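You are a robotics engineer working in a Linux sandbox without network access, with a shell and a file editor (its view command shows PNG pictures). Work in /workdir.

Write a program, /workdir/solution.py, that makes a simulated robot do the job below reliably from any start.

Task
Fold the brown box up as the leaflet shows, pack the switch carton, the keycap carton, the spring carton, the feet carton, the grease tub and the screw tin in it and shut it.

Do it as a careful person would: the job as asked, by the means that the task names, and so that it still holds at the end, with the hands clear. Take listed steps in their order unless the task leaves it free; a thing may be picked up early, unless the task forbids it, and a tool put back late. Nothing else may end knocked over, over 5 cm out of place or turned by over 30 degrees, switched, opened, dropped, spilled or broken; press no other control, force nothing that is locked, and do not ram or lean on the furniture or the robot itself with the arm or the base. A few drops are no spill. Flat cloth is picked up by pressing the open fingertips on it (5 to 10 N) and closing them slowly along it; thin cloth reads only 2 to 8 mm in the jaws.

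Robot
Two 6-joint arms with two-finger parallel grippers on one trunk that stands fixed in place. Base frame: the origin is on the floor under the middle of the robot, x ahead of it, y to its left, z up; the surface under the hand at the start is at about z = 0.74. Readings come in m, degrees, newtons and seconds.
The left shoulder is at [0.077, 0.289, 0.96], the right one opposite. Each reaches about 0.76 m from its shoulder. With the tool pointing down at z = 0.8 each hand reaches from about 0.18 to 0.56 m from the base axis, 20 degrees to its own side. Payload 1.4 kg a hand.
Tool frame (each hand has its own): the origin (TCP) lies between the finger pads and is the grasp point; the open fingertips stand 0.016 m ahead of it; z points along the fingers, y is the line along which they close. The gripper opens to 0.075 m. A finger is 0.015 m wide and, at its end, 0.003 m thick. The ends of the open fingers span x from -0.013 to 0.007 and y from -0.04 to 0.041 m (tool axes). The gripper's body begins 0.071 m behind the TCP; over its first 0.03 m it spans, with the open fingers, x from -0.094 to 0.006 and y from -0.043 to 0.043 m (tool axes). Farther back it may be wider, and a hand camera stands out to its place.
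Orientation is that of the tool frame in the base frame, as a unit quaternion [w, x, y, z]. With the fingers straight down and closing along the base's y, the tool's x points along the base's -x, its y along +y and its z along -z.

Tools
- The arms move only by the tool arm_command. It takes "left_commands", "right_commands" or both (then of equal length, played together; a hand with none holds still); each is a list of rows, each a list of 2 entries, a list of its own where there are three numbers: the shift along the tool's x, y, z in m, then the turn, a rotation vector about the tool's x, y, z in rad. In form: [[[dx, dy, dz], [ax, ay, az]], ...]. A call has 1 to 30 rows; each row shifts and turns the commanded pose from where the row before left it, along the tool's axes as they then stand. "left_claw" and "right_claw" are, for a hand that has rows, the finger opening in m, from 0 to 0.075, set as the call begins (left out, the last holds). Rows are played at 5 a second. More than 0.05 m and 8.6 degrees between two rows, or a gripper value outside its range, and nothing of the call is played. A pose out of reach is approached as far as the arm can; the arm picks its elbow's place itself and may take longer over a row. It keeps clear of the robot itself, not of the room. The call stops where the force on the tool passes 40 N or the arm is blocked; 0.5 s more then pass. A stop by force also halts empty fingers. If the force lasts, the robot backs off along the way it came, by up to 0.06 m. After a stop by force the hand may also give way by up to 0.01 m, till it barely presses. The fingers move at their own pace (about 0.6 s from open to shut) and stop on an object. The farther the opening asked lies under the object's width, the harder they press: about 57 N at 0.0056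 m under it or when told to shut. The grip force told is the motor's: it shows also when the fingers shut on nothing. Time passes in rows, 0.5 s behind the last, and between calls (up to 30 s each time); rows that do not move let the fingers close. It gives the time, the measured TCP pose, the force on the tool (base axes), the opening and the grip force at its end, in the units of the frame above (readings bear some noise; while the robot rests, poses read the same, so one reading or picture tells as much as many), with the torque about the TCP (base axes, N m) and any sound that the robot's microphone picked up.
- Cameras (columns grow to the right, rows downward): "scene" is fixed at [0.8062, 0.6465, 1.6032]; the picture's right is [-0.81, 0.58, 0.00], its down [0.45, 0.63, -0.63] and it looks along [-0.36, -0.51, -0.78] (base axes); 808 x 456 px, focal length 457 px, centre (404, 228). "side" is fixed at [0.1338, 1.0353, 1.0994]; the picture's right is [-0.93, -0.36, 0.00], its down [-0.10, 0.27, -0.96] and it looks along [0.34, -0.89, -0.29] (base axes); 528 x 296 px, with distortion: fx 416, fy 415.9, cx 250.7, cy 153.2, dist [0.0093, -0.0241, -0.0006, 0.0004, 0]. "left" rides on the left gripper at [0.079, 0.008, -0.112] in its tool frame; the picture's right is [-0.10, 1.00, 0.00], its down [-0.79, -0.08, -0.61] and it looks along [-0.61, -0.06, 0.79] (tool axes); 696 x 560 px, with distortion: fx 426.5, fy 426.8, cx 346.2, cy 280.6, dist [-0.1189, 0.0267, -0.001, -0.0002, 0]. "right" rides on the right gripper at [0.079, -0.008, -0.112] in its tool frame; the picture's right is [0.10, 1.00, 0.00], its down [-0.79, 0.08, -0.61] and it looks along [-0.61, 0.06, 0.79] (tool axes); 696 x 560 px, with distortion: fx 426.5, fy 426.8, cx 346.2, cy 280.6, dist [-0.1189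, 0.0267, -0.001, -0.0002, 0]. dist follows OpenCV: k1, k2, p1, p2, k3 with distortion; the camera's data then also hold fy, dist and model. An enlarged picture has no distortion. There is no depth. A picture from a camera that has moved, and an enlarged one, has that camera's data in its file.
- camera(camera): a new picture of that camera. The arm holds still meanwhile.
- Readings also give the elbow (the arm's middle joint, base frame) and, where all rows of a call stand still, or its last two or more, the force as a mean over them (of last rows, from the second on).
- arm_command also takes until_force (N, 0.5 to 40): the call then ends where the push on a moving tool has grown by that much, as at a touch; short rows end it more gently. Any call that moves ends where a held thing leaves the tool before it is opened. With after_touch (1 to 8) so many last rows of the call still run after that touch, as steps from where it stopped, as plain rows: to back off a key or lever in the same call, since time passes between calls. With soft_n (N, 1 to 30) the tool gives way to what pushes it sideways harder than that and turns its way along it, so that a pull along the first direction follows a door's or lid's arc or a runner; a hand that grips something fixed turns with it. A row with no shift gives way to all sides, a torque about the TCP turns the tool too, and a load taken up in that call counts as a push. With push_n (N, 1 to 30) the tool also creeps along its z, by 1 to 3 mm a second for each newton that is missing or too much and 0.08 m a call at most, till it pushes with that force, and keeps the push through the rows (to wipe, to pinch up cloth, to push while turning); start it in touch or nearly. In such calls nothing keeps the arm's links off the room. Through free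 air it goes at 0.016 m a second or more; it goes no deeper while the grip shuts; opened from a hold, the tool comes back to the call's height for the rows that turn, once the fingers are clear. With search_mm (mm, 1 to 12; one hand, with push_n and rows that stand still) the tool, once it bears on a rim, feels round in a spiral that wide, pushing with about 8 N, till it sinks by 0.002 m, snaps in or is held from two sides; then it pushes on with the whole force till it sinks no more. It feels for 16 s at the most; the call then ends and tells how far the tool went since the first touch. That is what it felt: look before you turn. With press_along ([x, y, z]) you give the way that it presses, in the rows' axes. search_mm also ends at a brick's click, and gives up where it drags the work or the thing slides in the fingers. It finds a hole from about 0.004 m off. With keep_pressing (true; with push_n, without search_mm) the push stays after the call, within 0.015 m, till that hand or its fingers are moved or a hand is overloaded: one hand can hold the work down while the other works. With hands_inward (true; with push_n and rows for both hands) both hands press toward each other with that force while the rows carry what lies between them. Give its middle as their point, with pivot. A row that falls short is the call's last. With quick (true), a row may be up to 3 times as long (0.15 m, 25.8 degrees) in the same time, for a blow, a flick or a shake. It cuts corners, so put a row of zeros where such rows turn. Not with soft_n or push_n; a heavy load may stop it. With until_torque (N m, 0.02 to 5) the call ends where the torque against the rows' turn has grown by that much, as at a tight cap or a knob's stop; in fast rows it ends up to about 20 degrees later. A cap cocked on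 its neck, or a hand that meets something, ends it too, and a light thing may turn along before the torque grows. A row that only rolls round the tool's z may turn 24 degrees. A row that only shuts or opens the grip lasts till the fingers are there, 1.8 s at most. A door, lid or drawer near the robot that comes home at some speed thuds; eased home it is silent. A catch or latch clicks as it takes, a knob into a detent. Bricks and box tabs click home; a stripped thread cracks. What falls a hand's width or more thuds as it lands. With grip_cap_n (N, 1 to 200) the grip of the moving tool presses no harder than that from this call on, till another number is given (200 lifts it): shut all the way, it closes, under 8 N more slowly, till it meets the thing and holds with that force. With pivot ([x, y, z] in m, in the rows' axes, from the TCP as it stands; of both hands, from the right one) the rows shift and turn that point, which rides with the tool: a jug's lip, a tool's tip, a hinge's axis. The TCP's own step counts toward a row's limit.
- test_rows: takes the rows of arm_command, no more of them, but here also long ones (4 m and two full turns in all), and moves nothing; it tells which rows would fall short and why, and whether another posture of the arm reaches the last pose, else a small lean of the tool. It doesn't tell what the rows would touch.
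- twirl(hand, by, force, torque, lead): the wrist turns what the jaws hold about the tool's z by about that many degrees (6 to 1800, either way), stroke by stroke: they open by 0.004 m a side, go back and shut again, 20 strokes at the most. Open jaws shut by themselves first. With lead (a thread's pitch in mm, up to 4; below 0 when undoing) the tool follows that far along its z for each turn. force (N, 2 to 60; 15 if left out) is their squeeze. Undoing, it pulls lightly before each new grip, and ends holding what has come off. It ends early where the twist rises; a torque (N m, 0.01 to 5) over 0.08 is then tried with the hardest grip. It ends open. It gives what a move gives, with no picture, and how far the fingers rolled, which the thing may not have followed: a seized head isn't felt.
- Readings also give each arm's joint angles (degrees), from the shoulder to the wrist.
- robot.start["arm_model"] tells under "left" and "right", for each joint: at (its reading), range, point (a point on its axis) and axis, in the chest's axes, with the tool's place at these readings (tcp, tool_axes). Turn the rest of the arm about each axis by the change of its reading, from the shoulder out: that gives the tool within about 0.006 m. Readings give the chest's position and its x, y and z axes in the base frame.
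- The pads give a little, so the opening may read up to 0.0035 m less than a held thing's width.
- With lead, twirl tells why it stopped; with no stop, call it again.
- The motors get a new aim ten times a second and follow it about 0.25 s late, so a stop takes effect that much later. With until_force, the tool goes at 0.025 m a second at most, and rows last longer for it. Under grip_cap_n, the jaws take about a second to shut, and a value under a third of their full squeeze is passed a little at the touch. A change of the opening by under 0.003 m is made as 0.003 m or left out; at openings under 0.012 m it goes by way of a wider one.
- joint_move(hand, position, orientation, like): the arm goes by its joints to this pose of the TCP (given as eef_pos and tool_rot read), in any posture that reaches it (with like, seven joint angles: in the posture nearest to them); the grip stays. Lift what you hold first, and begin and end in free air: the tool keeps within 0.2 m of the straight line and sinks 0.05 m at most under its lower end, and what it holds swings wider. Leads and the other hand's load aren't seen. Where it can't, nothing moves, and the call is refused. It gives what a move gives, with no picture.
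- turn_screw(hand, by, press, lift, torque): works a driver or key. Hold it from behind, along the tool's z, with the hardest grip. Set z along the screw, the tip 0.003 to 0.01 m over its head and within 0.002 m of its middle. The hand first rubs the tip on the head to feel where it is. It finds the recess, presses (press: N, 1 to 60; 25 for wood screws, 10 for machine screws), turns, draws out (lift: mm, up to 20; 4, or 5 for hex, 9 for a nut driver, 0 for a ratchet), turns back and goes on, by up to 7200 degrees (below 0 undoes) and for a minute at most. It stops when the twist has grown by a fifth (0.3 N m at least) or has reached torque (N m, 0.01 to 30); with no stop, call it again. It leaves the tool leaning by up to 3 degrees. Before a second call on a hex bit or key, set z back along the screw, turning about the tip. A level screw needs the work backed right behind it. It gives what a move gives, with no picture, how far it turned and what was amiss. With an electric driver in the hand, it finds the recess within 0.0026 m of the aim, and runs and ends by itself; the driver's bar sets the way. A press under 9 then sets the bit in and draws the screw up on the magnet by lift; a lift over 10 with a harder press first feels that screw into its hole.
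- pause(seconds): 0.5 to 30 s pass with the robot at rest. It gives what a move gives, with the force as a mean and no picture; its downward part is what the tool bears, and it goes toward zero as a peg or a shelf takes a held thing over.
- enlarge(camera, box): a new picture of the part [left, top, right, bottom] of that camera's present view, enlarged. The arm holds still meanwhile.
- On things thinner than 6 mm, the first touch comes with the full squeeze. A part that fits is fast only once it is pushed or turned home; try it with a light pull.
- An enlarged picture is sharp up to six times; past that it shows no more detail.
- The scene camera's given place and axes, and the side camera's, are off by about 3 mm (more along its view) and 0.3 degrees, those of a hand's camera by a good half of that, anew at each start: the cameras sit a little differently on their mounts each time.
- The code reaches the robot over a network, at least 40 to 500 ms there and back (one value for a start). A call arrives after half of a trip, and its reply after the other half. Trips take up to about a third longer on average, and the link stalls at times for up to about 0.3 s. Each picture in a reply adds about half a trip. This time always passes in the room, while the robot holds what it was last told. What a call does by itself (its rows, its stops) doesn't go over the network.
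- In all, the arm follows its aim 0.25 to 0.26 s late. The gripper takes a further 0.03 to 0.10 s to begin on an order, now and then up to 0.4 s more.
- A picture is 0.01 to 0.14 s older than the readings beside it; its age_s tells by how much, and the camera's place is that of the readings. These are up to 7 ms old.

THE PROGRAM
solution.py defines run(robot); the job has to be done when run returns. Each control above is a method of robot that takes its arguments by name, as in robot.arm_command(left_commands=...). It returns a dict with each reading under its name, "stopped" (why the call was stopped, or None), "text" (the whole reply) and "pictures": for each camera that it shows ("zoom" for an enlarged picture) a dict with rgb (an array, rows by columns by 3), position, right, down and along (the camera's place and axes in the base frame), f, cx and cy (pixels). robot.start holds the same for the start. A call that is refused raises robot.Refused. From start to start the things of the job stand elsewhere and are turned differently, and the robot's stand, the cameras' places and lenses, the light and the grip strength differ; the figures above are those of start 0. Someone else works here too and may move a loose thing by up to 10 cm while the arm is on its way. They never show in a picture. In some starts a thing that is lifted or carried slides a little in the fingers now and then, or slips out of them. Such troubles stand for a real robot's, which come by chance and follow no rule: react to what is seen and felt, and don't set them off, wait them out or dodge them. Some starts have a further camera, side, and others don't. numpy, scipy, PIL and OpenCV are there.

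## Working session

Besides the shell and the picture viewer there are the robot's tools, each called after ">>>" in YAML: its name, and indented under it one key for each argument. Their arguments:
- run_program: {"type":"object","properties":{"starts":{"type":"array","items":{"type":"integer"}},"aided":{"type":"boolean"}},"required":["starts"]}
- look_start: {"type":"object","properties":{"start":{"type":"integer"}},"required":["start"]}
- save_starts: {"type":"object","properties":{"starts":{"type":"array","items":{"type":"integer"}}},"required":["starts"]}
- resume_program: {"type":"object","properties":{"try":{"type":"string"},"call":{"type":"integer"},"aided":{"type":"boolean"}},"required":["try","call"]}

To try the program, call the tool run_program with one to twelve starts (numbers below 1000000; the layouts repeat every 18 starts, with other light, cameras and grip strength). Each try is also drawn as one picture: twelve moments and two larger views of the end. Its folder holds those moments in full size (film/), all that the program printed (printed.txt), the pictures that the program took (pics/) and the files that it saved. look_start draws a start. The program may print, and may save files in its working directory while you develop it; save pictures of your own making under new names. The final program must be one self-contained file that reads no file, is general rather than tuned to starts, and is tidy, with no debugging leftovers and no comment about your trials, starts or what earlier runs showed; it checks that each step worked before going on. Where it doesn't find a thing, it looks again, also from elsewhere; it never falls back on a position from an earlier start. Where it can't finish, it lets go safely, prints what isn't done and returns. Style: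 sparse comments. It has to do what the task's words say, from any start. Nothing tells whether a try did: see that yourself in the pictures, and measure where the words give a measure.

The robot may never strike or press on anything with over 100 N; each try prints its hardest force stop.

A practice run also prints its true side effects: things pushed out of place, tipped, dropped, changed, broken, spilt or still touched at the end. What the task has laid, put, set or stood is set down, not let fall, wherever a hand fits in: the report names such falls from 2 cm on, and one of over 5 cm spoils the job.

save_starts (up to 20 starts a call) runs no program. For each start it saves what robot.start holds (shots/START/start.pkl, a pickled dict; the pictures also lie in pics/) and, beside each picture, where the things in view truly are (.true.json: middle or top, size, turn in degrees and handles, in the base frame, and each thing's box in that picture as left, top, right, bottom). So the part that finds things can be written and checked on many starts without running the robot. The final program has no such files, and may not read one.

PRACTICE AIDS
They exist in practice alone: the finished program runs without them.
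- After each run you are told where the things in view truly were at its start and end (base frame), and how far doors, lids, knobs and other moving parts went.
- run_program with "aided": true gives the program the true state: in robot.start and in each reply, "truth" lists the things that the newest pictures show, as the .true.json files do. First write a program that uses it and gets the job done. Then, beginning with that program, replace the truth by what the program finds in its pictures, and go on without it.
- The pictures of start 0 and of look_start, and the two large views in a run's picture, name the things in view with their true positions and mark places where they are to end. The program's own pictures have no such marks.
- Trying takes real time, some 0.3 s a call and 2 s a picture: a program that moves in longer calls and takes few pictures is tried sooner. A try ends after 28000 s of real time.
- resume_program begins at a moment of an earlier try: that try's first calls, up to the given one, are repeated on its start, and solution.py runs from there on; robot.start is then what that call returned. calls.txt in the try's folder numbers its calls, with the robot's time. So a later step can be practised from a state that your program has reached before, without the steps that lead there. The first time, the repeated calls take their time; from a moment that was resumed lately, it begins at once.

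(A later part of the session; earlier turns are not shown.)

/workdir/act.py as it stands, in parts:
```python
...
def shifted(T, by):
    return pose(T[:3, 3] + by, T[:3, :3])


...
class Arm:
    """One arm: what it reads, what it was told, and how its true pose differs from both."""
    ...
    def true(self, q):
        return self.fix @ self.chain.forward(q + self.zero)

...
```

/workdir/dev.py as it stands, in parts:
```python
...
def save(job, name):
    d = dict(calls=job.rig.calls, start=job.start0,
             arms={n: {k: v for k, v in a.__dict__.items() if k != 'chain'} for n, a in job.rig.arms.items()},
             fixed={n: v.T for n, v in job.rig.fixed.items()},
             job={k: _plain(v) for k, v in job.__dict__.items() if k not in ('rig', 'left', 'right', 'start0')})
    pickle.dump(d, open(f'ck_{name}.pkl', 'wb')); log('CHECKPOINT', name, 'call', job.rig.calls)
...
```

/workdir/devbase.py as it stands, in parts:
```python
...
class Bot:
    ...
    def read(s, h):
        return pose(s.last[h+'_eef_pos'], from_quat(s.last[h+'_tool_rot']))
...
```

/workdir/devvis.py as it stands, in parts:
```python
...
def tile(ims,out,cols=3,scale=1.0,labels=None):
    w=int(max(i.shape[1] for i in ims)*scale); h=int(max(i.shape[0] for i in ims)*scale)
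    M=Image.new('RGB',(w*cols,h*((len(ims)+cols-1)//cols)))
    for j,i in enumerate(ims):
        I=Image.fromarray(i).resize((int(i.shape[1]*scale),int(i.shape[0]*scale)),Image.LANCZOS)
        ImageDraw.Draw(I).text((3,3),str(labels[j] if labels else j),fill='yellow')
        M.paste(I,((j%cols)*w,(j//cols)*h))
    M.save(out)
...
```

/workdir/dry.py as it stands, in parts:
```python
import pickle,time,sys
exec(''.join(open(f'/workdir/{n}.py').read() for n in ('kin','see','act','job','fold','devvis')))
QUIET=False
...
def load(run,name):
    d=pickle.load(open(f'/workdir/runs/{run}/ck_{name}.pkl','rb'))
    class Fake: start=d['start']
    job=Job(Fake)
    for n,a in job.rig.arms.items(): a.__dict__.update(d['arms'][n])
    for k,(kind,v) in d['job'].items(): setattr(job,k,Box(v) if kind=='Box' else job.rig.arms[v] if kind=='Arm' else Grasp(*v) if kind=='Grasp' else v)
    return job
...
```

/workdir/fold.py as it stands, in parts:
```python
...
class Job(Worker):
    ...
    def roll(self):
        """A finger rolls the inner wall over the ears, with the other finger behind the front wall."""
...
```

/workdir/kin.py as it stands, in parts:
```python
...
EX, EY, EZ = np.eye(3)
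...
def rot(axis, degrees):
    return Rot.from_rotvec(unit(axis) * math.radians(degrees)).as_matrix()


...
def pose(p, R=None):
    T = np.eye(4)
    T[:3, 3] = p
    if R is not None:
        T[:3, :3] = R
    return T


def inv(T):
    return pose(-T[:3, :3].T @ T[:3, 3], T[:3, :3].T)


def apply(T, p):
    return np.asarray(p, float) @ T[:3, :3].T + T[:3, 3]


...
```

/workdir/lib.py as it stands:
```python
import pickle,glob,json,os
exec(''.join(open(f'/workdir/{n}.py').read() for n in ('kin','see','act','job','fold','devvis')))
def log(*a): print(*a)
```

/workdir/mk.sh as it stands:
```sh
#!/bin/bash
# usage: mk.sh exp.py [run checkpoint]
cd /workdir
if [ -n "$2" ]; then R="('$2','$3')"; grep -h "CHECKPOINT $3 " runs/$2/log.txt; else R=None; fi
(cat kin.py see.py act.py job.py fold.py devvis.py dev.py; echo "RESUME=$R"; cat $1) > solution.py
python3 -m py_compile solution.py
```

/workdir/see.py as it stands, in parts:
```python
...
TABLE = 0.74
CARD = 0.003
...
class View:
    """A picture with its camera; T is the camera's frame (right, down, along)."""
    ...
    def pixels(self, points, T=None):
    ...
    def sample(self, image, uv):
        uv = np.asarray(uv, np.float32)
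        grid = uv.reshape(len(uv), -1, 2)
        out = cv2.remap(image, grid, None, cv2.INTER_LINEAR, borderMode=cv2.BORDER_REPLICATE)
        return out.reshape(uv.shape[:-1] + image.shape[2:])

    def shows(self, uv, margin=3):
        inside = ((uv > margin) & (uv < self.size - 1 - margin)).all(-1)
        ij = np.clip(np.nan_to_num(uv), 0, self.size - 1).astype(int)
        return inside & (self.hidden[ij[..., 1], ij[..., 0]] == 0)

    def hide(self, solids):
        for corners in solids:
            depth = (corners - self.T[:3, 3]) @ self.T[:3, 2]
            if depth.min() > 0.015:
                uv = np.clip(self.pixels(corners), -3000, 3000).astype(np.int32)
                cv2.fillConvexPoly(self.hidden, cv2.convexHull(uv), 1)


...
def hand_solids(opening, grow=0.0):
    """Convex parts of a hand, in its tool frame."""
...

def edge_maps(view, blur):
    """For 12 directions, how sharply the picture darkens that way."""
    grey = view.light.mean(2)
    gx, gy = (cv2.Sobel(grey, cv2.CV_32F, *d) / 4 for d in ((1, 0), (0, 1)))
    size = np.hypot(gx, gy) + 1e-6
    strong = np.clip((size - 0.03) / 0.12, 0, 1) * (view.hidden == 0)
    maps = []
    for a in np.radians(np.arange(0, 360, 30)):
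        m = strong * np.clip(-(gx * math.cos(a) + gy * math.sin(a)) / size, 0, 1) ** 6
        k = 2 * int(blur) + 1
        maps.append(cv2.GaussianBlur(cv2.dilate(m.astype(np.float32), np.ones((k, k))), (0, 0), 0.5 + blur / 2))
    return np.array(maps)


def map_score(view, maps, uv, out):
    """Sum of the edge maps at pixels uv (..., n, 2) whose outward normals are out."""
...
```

View /workdir/tmp.png

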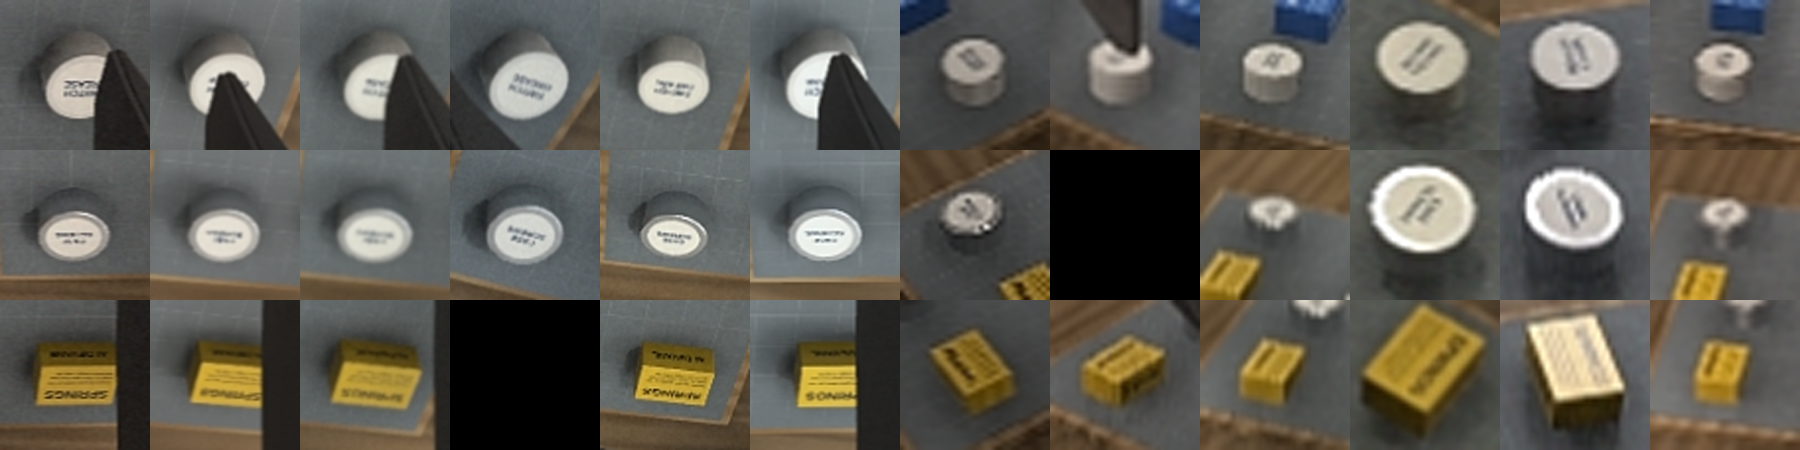

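```bash
cd /workdir && cat > t22.py <<'E'
from lib import *
names=['switch carton','keycap carton','spring carton','feet carton','grease tub','screw tin']
def measures(L):
    r,g,b=L[...,0],L[...,1],L[...,2]
    return np.stack([r-g-0.8*np.abs(g-b), b-r, 2*g-b-r, g-np.maximum(r,b), r-b, L.mean(-1)],-1)
for n in range(18):
    s=pickle.load(open(f'shots/{n}/start.pkl','rb'))
    T=json.load(open(f'shots/{n}/pics/000_scene.true.json')); T=T if isinstance(T,list) else T['things']; T={t['name']:t for t in T}
    if n==0: print([k for k in T if 'brown' not in k])
    v=View(s['pictures']['scene']); M=measures(v.light); out=[]
    for i,k in enumerate(names[:4]):
        if k in T:
            c=np.array(T[k]['centre']); p=v.pixels(c+np.random.default_rng(0).uniform(-.01,.01,(50,3))); out.append(np.median(v.sample(M[...,i].copy(),p[:,None])))
        else: out.append(np.nan)
    b=T['spare parts board']; c=np.array(b['centre'])+[0,0,.006]; R=rot(EZ,b['yaw'])
    mat=np.median(v.sample(M[...,[1,4,5]].copy(),v.pixels(c+np.array([(x,y,0) for x in (-.06,0,.06) for y in (-.05,.05)])@R.T)[:,None])[:,0],0)
    wood=np.median(v.sample(M[...,[0,2,4]].copy(),v.pixels(np.array([(x,y,.74) for x in (.3,.62) for y in (.02,.4,.45)]))[:,None])[:,0],0)
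    far=max(T[k]['centre'][0] for k in names if k in T)
    print(n,np.round(out,2),'mat',mat.round(2),'wood',wood.round(2),'far',far,[ (t['centre'],t['size'],t['yaw']) for k,t in T.items() if 'leaf' in k])
E
python3 t22.py; grep -n "leaflet" *.py | head
```

```text
['switch carton', 'keycap carton', 'spring carton', 'feet carton', 'grease tub', 'screw tin', 'spare parts board']
0 [0.77 0.73 0.78 0.34] mat [ 0.02 -0.02  4.53] wood [-0.02  0.07  0.48] far 0.568 []
1 [0.7  0.63 0.75 0.34] mat [ 0.01 -0.01  4.55] wood [-0.05  0.12  0.51] far 0.55 []Traceback (most recent call last):
  File "/workdir/t22.py", line 15, in <module>
    b=T['spare parts board']; c=np.array(b['centre'])+[0,0,.006]; R=rot(EZ,b['yaw'])
      ~^^^^^^^^^^^^^^^^^^^^^
KeyError: 'spare parts board'
```

```bash
cd /workdir && sed -i "s/    b=T\['spare parts board'\];/    if 'spare parts board' not in T: print(n,np.round(out,2)); continue\n    b=T['spare parts board'];/" t22.py && python3 t22.py | tail -16 | cut -c1-120; python3 - <<'E'
import cv2,numpy as np
from PIL import Image
ims=[np.array(Image.open(f'/workdir/shots/{n}/pics/000_scene.png').convert('RGB')) for n in (3,9,10,12,15,17)]
ims=[cv2.resize(i,(600,340),interpolation=cv2.INTER_AREA) for i in ims]
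Image.fromarray(np.vstack([np.hstack(ims[:3]),np.hstack(ims[3:])])).save('/workdir/tmp.png')
E
```

```text
2 [0.9  0.84 0.7  0.39]
3 [0.69 0.68 0.82 0.33] mat [-0.02  0.02  4.76] wood [-0.06  0.12  0.54] far 0.547 []
4 [ 0.7  -0.09  0.77  0.33]
5 [0.78 0.81 0.81 0.01] mat [ 0.1  -0.1   4.54] wood [-0.03  0.08  0.4 ] far 0.57 []
6 [0.81 0.68 0.77 0.28] mat [-0.03  0.03  4.62] wood [-0.04  0.11  0.57] far 0.57 []
7 [0.73 0.78 0.88 0.33] mat [ 0.05 -0.05  4.75] wood [-0.07  0.13  0.49] far 0.552 []
8 [ 0.82  0.79  0.76 -0.06]
9 [0.24 0.04 0.82 0.  ]
10 [0.21 0.15 0.33 0.16] mat [ 0.   -0.    4.61] wood [0.01 0.05 0.47] far 0.573 []
11 [0.77 0.68 0.75 0.37] mat [ 0.01 -0.01  4.51] wood [-0.04  0.11  0.51] far 0.549 []
12 [ 0.61  0.32  0.09 -0.02] mat [ 0.06 -0.06  4.64] wood [-0.    0.05  0.4 ] far 0.574 []
13 [0.82 0.9  0.83 0.26]
14 [0.71 0.64 0.93 0.29]
15 [ 0.44 -0.05  0.99  0.23] mat [-0.03  0.03  4.17] wood [-0.05  0.1   0.52] far 0.595 []
16 [0.73 0.78 0.73 0.32] mat [ 0.08 -0.08  4.46] wood [-0.03  0.09  0.47] far 0.556 []
17 [0.77 0.69 0.91 0.37]
```

View /workdir/tmp.png

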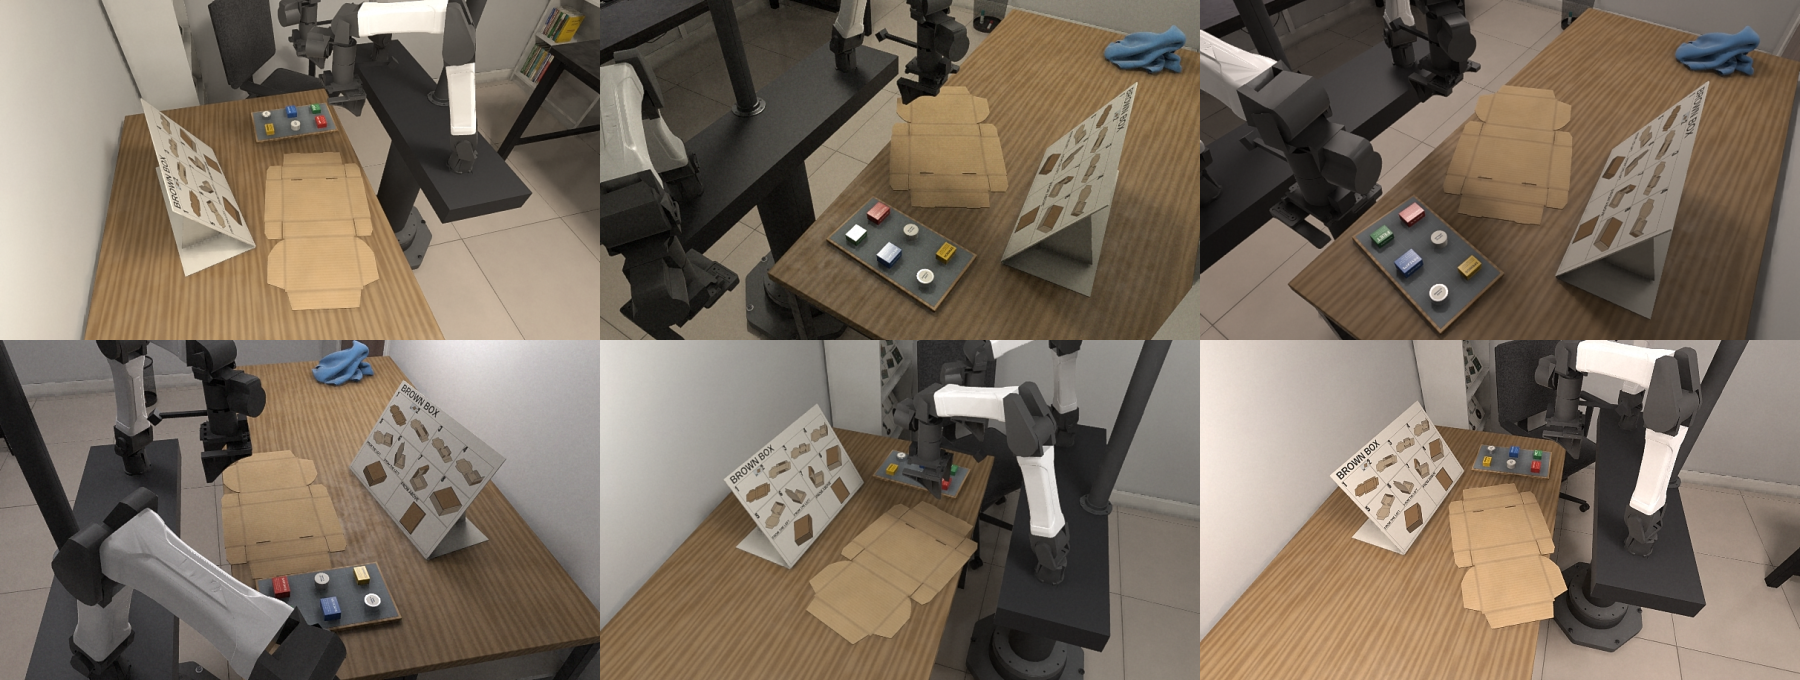

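```bash
cd /workdir && python3 - <<'E'
s=open('see.py').read()
s=s.replace('''def edge_maps(view, blur):
    """For 12 directions, how sharply the picture darkens that way."""
    grey = view.light.mean(2)
''','''def edge_maps(view, blur, grey=None):
    """For 12 directions, how sharply the picture darkens that way."""
    grey = view.light.mean(2) if grey is None else grey
''')
open('see.py','w').write(s)
open('things.py','w').write('''

# ---------------------------------------------------------------- the things to pack

SIZES = {"switch carton": (46, 34, 20), "keycap carton": (44, 36, 22), "spring carton": (40, 28, 18),
         "feet carton": (38, 32, 18), "grease tub": (34, 34, 20), "screw tin": (36, 36, 18)}
ROUND = ("grease tub", "screw tin")
BOARD = 0.012
PITCH = 0.002
GROUND = np.stack(np.meshgrid(np.arange(0.25, 0.68, PITCH), np.arange(-0.45, 0.32, PITCH), [TABLE + 0.024], indexing="ij"), -1)[:, :, 0]


class Thing:
    def __init__(self, name, T, size=None, score=0.0):
        self.name, self.T, self.score = name, T, score
        self.size = np.array(SIZES[name]) / 1000 if size is None else size

    @property
    def middle(self):
        return self.T[:3, 3]

    @property
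    def round(self):
        return self.size[0] == self.size[1]

    def at(self, T):
        return Thing(self.name, T, self.size)

    def gap(self, points):
        p = apply(inv(self.T), points)
        out = np.c_[np.hypot(p[:, 0], p[:, 1]), np.abs(p[:, 2])] - self.size[1:] / 2 if self.round else np.abs(p) - self.size / 2
        return (np.linalg.norm(np.maximum(out, 0), axis=1) + np.minimum(out.max(1), 0)).min()

    def edges(self):
        """Samples of the edges in its own frame: point, direction, and the normals of both faces that meet there."""
        half, out = self.size / 2, []
        if self.round:
            for d, r in itertools.product([rot(EZ, a) @ EX for a in range(0, 360, 12)], (1, 0.8)):
                out.append((d * r * half[0] + EZ * half[2], np.cross(EZ, d), EZ, -EZ))
        else:
            for a, b in itertools.product((EX, -EX, EY, -EY), (EY, -EY, EZ, -EZ)):
                along = np.cross(a, b)
                if along.any() and not (b[1] and a[1]):
                    n = round(abs(along @ self.size) / 0.004)
                    out += [((a + b + along * (2 * k + 1 - n) / n) * half, along, a, b) for k in range(n)]
        return map(np.array, zip(*out))


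def tint(light, name):
    """About 1 where a picture has the thing's colour and 0 round it; for the white ones, their brightness."""
    r, g, b = np.moveaxis(light, -1, 0)
    return {"switch carton": (r - g - 0.8 * np.abs(g - b)) / 0.6, "keycap carton": (b - r - 0.15) / 0.5,
            "spring carton": (2 * g - b - r - 0.15 - 2 * np.maximum(g - r, 0)) / 0.55,
            "feet carton": (g - np.maximum(r, b)) / 0.25}.get(name, b / 0.6)


def patches(view, name):
    """The middles of patches on the table that have the thing's colour and about its size."""
    uv = view.pixels(GROUND)
    shown, colour = view.shows(uv), tint(view.sample(view.light, uv), name)
    if name in ROUND:
        filled = np.where(shown, colour, np.median(colour[shown]) if shown.any() else 0)
        colour = colour - cv2.medianBlur((25 * filled).astype(np.uint8), 35) / 25
    mask = cv2.morphologyEx(((colour > 0.5) & shown).astype(np.uint8), cv2.MORPH_CLOSE, np.ones((3, 3)))
    _, _, stats, middles = cv2.connectedComponentsWithStats(cv2.morphologyEx(mask, cv2.MORPH_OPEN, np.ones((2, 2))))
    area = stats[:, 4] * (1000 * PITCH) ** 2
    return [GROUND[0, 0] + PITCH * np.r_[middles[i][::-1], 0] for i in np.argsort(-area)
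            if i and 130 < area[i] < 3600 and stats[i, 2:4].max() * PITCH < 0.1][:6]


def footing(view, middle):
    """The height of what a thing stands on: the board's mat is grey, the table and the card are brown."""
    uv = view.pixels([middle + 0.036 * rot(EZ, a) @ EX - 0.018 * EZ for a in range(0, 360, 10)])
    light = view.sample(view.light, uv[:, None])[:, 0][view.shows(uv)]
    return TABLE + (BOARD if np.sum(light[:, 0] - light[:, 2] < 0.24) > 0.4 * len(light) else CARD / 2)


def outline_scores(view, maps, thing, shifts):
    """How well the thing's edges show, for each shift of it."""
    points, along, first, second = thing.edges()
    R, points = thing.T[:3, :3], apply(thing.T, points)
    faces = np.array([((view.T[:3, 3] - points) * (normal @ R.T)).sum(1) > 0 for normal in (first, second)])
    points, along, outer = points[faces.any(0)], along[faces.any(0)] @ R.T, ~faces.all(0)[faces.any(0)]
    uv = view.pixels(points)
    tangent = view.pixels(points + 0.001 * along) - uv
    out = np.c_[-tangent[:, 1], tangent[:, 0]]
    out *= np.sign((out * (uv - view.pixels(thing.middle + thing.round * EZ * thing.size[2] / 2))).sum(1))[:, None]
    uv = view.pixels(points + shifts[:, None])
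    score = map_score(view, maps[0], uv[:, outer], out[outer]) + map_score(view, maps[1], uv, out)
    return score / (view.shows(uv).sum(1) + 0.3 * len(points))


def find_things(view, name, near=None):
    """Where the picture shows things of this look, the clearest first; with near, only within 0.05 m of there."""
    middles = [m for m in patches(view, name) if near is None or np.linalg.norm((m - near)[:2]) < 0.05]
    if not middles:
        return []
    blur = 0.001 * view.f[0] / np.linalg.norm(middles[0] - view.T[:3, 3])
    grey = edge_maps(view, blur)
    maps = edge_maps(view, blur, 0.6 * tint(view.light, name)), 0.7 * np.maximum(grey, np.roll(grey, 6, 0))
    shifts = np.array([(a, b, 0) for a in np.arange(-0.021, 0.022, 0.0015) for b in np.arange(-0.021, 0.022, 0.0015)])
    upright = np.array(SIZES[name]) / 1000
    sizes = [upright, upright[[0, 2, 1]]] if name in ROUND else [upright, upright[[0, 2, 1]], upright[[1, 2, 0]]]
    found = []
    for middle in middles:
        foot, options = footing(view, middle), []
        for size in sizes:
            for yaw in [0] if size[0] == size[1] else range(0, 180, 5):
                thing = Thing(name, pose([*middle[:2], foot + size[2] / 2], rot(EZ, yaw)), size)
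                scores = outline_scores(view, maps, thing, shifts) * (1 if size is upright else 0.75)
                options.append(Thing(name, shifted(thing.T, shifts[scores.argmax()]), size, scores.max()))
            if max(option.score for option in options) > 0.75:
                break
        found.append(max(options, key=lambda thing: thing.score))
    return sorted(found, key=lambda thing: -thing.score)


def shine(view, thing):
    """How much a round thing's rim differs from its label: little for the tub, much for the tin."""
    ring = np.array([rot(EZ, a) @ EX for a in range(0, 360, 10)]) * thing.size[0] / 2
    rim, label = (view.sample(view.light, view.pixels(apply(thing.T, r * ring + EZ * thing.size[2] / 2))[:, None]).mean(2) for r in (0.88, 0.62))
    return np.median(np.abs(rim - np.percentile(label, 70)))
''')
for f in ('lib.py','dry.py'):
    s=open(f).read().replace("('kin','see','act','job','fold','devvis')","('kin','see','things','act','job','fold','pack','devvis')"); open(f,'w').write(s)
s=open('mk.sh').read().replace("see.py act.py job.py fold.py","see.py things.py act.py job.py fold.py pack.py"); open('mk.sh','w').write(s)
open('pack.py','w').write('')
open('devvis.py','a').write('''
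def draw_thing(im,view,t):
    for p in view.pixels(apply(t.T,next(t.edges()))): cv2.circle(im,(int(p[0]*16),int(p[1]*16)),12,(255,0,255) if t.score<0.6 else (0,255,255),-1,cv2.LINE_AA,4)
''')
E
cat > t23.py <<'E'
from lib import *
import time,sys
cam=sys.argv[1]; ims=[]
for n in map(int,sys.argv[2:]):
    s=pickle.load(open(f'shots/{n}/start.pkl','rb'))
    T=json.load(open(f'shots/{n}/pics/000_{cam}.true.json')); T=T if isinstance(T,list) else T['things']; T={t['name']:t for t in T}
    v=View(s['pictures'][cam]); im=v.rgb.copy(); t0=time.time(); msg=''
    if cam=='right':
        a=Arm('right',s); v.hide([apply(a.now,p) for p in hand_solids(a.opening,0.002)])
    for k in list(SIZES)[:5]:
        f=find_things(v,k)
        for t in f: draw_thing(im,v,t)
        msg+=' |'+k[:3]+' '+' '.join(f'{t.score:.2f}'+('' if (t.size==np.array(SIZES[k])/1000).all() else 'L')+('b' if t.middle[2]-t.size[2]/2>0.75 else 't')+(f'(s{shine(v,t):.2f} x{t.middle[0]:.2f})' if t.round else '') for t in f)
    print(n,round(time.time()-t0,1),msg); ims.append(im[:400,60:640] if cam=='right' else im)
tile(ims,'tmp.png',3,1.0 if cam=='right' else 0.75)
E
python3 t23.py right 0 1 3 5 10 15;
```

```text
0 3.0  |swi 0.85b |key 0.97b |spr 0.77b |fee 1.00b |gre 1.23b(s0.35 x0.54) 0.64b(s0.14 x0.46) 0.61b(s0.24 x0.45) 0.51t(s0.11 x0.35) 0.38b(s0.11 x0.62) 0.36Lt
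1 3.2  |swi 0.79b |key 0.86b |spr 0.60b |fee 0.83b |gre 1.22b(s0.21 x0.55) 0.63b(s0.17 x0.45) 0.55b(s0.09 x0.57) 0.42Lt 0.41t(s0.08 x0.67) 0.39Lt
3 2.8  |swi 0.75b |key 0.80b |spr 0.89b |fee 0.78b |gre 1.05b(s0.25 x0.54) 0.39Lb 0.35b(s0.06 x0.55) 0.34Lb 0.32b(s0.05 x0.64) 0.28Lt
5 3.1  |swi 0.79b |key 0.89b |spr 0.66b |fee 0.84b |gre 1.08b(s0.11 x0.59) 0.69b(s0.21 x0.49) 0.56b(s0.08 x0.61) 0.53Lb 0.43Lt 0.28Lt
10 2.9  |swi 0.87b |key 0.71b |spr  |fee 0.82b |gre 0.81b(s0.11 x0.58) 0.53b(s0.03 x0.50) 0.35b(s0.05 x0.60) 0.34b(s0.25 x0.48) 0.32Lt 0.23b(s0.07 x0.62)
15 2.7  |swi 0.91b |key 1.04b |spr 0.73b |fee 1.01b |gre 1.24b(s0.27 x0.60) 0.95b(s0.04 x0.51) 0.77b(s0.20 x0.51) 0.57t(s0.27 x0.61) 0.43t(s0.05 x0.37) 0.39t(s0.07 x0.36)
```

View /workdir/tmp.png

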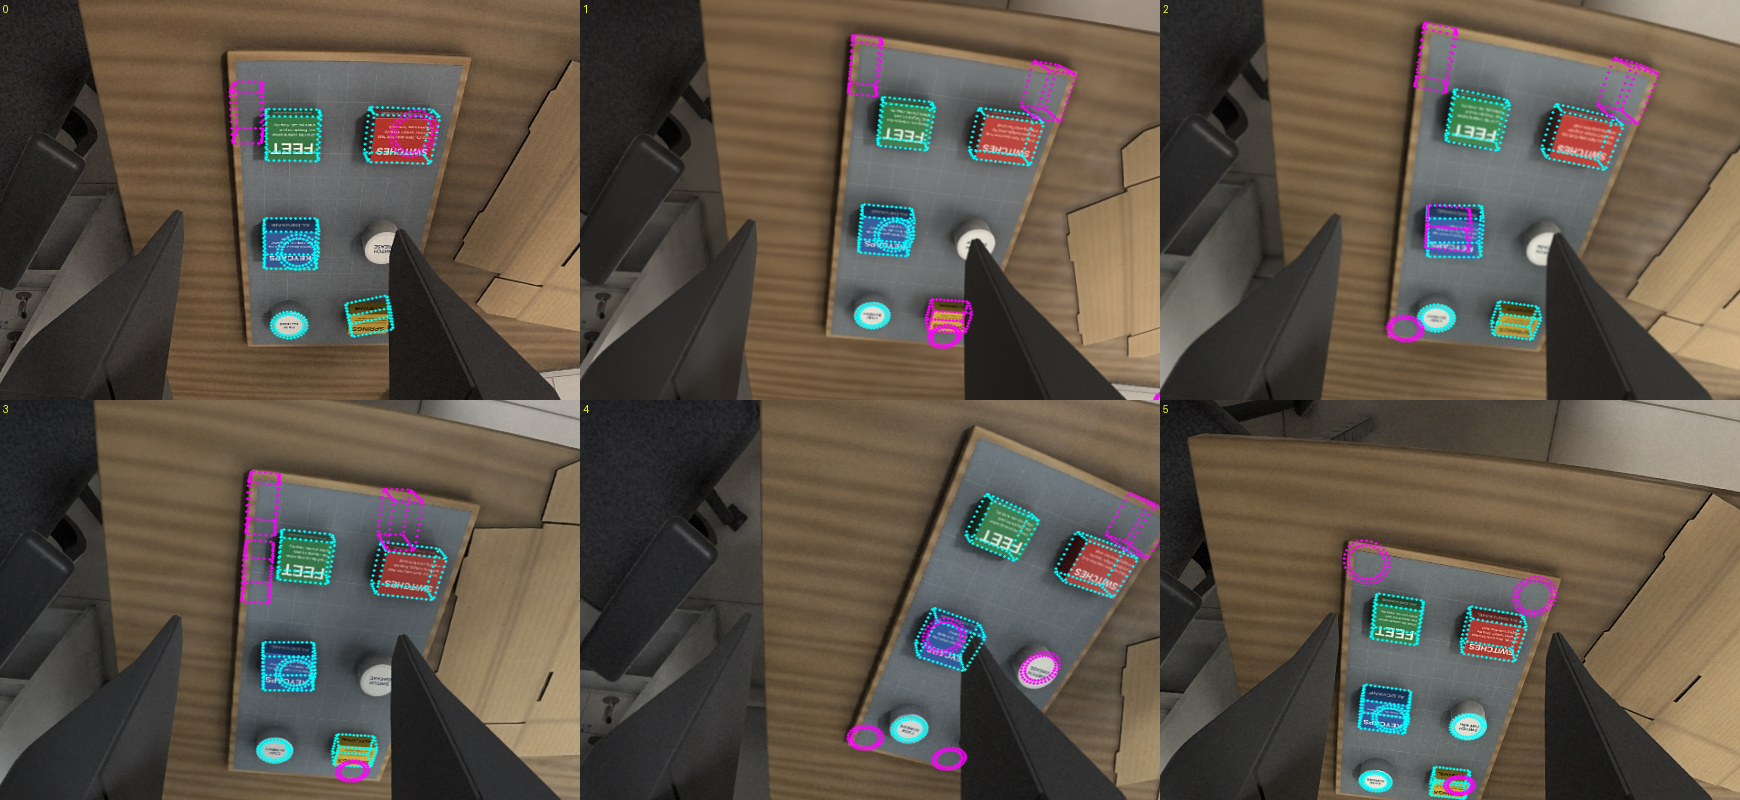

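```bash
cd /workdir && python3 - <<'E'
s=open('things.py').read()
s=s.replace('''            for d, r in itertools.product([rot(EZ, a) @ EX for a in range(0, 360, 12)], (1, 0.8)):
                out.append((d * r * half[0] + EZ * half[2], np.cross(EZ, d), EZ, -EZ))
''','''            out = [(d * half[0] + EZ * half[2], np.cross(EZ, d), EZ, -EZ) for d in RING]
''')
s=s.replace("BOARD = 0.012\n","RING = np.array([rot(EZ, degrees) @ EX for degrees in range(0, 360, 10)])\nBOARD = 0.012\n")
s=s.replace(".get(name, b / 0.6)",".get(name, light.min(-1) / 0.6)").replace("for the white ones, their brightness","for the round ones, how white it is")
a=s.index("def footing"); b=s.index("def outline_scores")
s=s[:a]+'''def circle(view, middle, radius):
    uv = view.pixels(middle + radius * RING)
    return view.sample(view.light, uv[:, None])[:, 0][view.shows(uv) | ~view.shows(uv).any()]


def footing(view, middle):
    """The height of what a thing stands on: the board's mat is grey, the table and the card are brown."""
    light = circle(view, middle - 0.018 * EZ, 0.036)
    return TABLE + (BOARD if np.mean(light[:, 0] - light[:, 2] < 0.24) > 0.4 else CARD / 2)


'''+s[b:]
a=s.index("    upright = np.array(SIZES[name]) / 1000\n    sizes")
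s=s[:a]+'''    upright = np.array(SIZES[name]) / 1000
    shapes = [(upright, 1), (upright * [0.8, 0.8, 1], 1) if name in ROUND else (upright[[1, 2, 0]], 0.75), (upright[[0, 2, 1]], 0.75)]
    found = []
    for middle in middles:
        foot, best = footing(view, middle), Thing(name, pose(middle))
        for size, weight in shapes:
            for yaw in [0] if size[0] == size[1] else range(0, 180, 5) if best.score < 0.9 * weight else []:
                thing = Thing(name, pose([*middle[:2], foot + size[2] / 2], rot(EZ, yaw)), size)
                scores = weight * outline_scores(view, maps, thing, shifts)
                if scores.max() > best.score:
                    best = Thing(name, shifted(thing.T, shifts[scores.argmax()]), None if thing.round else size, scores.max())
        if name in ROUND:
            inside, outside = (circle(view, best.top, radius).min(1) for radius in (0.009, 0.03))
            best.score *= np.clip((np.percentile(inside, 60) - np.percentile(outside, 75)) / 0.25, 0, 1)
        found.append(best)
    return sorted((thing for thing in found if thing.score > 0.3), key=lambda thing: -thing.score)


def shine(view, thing):
    """How much a round thing's rim differs from its label: little for the tub, much for the tin."""
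    rim, label = (circle(view, thing.top, radius).mean(1) for radius in (0.0155, 0.011))
    return np.median(np.abs(rim - np.percentile(label, 70)))
'''
s=s.replace('''    @property
    def round(self):''','''    @property
    def top(self):
        return self.middle + EZ * self.size[2] / 2

    @property
    def round(self):''').replace("view.pixels(thing.middle + thing.round * EZ * thing.size[2] / 2)","view.pixels(thing.top if thing.round else thing.middle)")
open('things.py','w').write(s)
E
python3 t23.py right 0 1 3 5 10 15 6 7 11; python3 t23.py scene 0 3 9 10 12 17
```

```text
0 3.1  |swi 0.85b |key 0.97b |spr 0.77b |fee 1.00b |gre 1.05b(s0.38 x0.54) 0.40b(s0.28 x0.45) 0.31t(s0.03 x0.32)
1 3.6  |swi 0.79b |key 0.86b |spr 0.60b |fee 0.83b |gre 1.13b(s0.21 x0.55) 0.40b(s0.12 x0.57) 0.31t(s0.05 x0.32)
3 3.1  |swi 0.75b |key 0.80b |spr 0.89b |fee 0.78b |gre 1.17b(s0.23 x0.53) 0.38Lb 0.33t(s0.05 x0.32)
5 3.6  |swi 0.79b |key 0.89b |spr 0.66b |fee 0.84b |gre 1.03b(s0.12 x0.59) 0.87b(s0.10 x0.49) 0.41b(s0.07 x0.61)
10 2.6  |swi 0.87b |key 0.71b |spr  |fee 0.82b |gre 1.06b(s0.16 x0.58) 0.84b(s0.08 x0.50)
15 3.0  |swi 0.91b |key 1.04b |spr 0.73b |fee 1.01b |gre 1.26b(s0.35 x0.60) 1.24b(s0.06 x0.51) 0.52t(s0.04 x0.37) 0.48t(s0.07 x0.37)
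6 2.8  |swi 0.78b |key 0.85b |spr  |fee 0.83b |gre 1.08b(s0.10 x0.58) 0.40Lt 0.31t(s0.07 x0.34)
7 3.5  |swi 0.88b |key 1.04b |spr 0.62b |fee 0.95b |gre 1.27b(s0.28 x0.55) 0.50b(s0.19 x0.43) 0.46t(s0.03 x0.31)
11 3.5  |swi 0.86b |key 1.01b |spr 0.57b |fee 0.87b |gre 1.04b(s0.21 x0.56)
0 3.0  |swi 0.71b |key 0.70b |spr 0.63b |fee 0.70b |gre 1.08b(s0.18 x0.47) 1.06b(s0.38 x0.57) 0.43t(s0.10 x0.61) 0.35b(s0.20 x0.28)
3 4.0  |swi 0.66b |key 0.63b |spr 0.63b |fee 0.68b |gre 1.07b(s0.17 x0.44) 1.04b(s0.32 x0.54) 0.51b(s0.05 x0.27) 0.50t(s0.08 x0.58) 0.31b(s0.19 x0.33)
9 3.3  |swi 0.71b |key 0.62b |spr 0.74b |fee 0.55b |gre 1.10b(s0.13 x0.50) 1.02b(s0.07 x0.59) 0.68b(s0.01 x0.40) 0.60b(s0.18 x0.41) 0.55b(s0.10 x0.49) 0.37t(s0.05 x0.64)
10 3.6  |swi 0.71b |key 0.61b |spr 0.67b |fee 0.71b |gre 1.13b(s0.15 x0.48) 1.09b(s0.17 x0.56) 0.55b(s0.17 x0.38) 0.52b(s0.13 x0.46)
12 3.4  |swi 0.65b |key 0.69b |spr 0.58b |fee  |gre 1.07b(s0.23 x0.47) 1.05b(s0.14 x0.57) 0.52b(s0.54 x0.57) 0.50b(s0.10 x0.47) 0.47b(s0.34 x0.43)
17 3.2  |swi 0.75b |key 0.70b |spr 0.61b |fee 0.71b |gre 1.00b(s0.18 x0.48) 0.99b(s0.39 x0.58) 0.56b(s0.08 x0.37) 0.40t(s0.05 x0.60) 0.39t(s0.05 x0.35) 0.30b(s0.26 x0.44)
```

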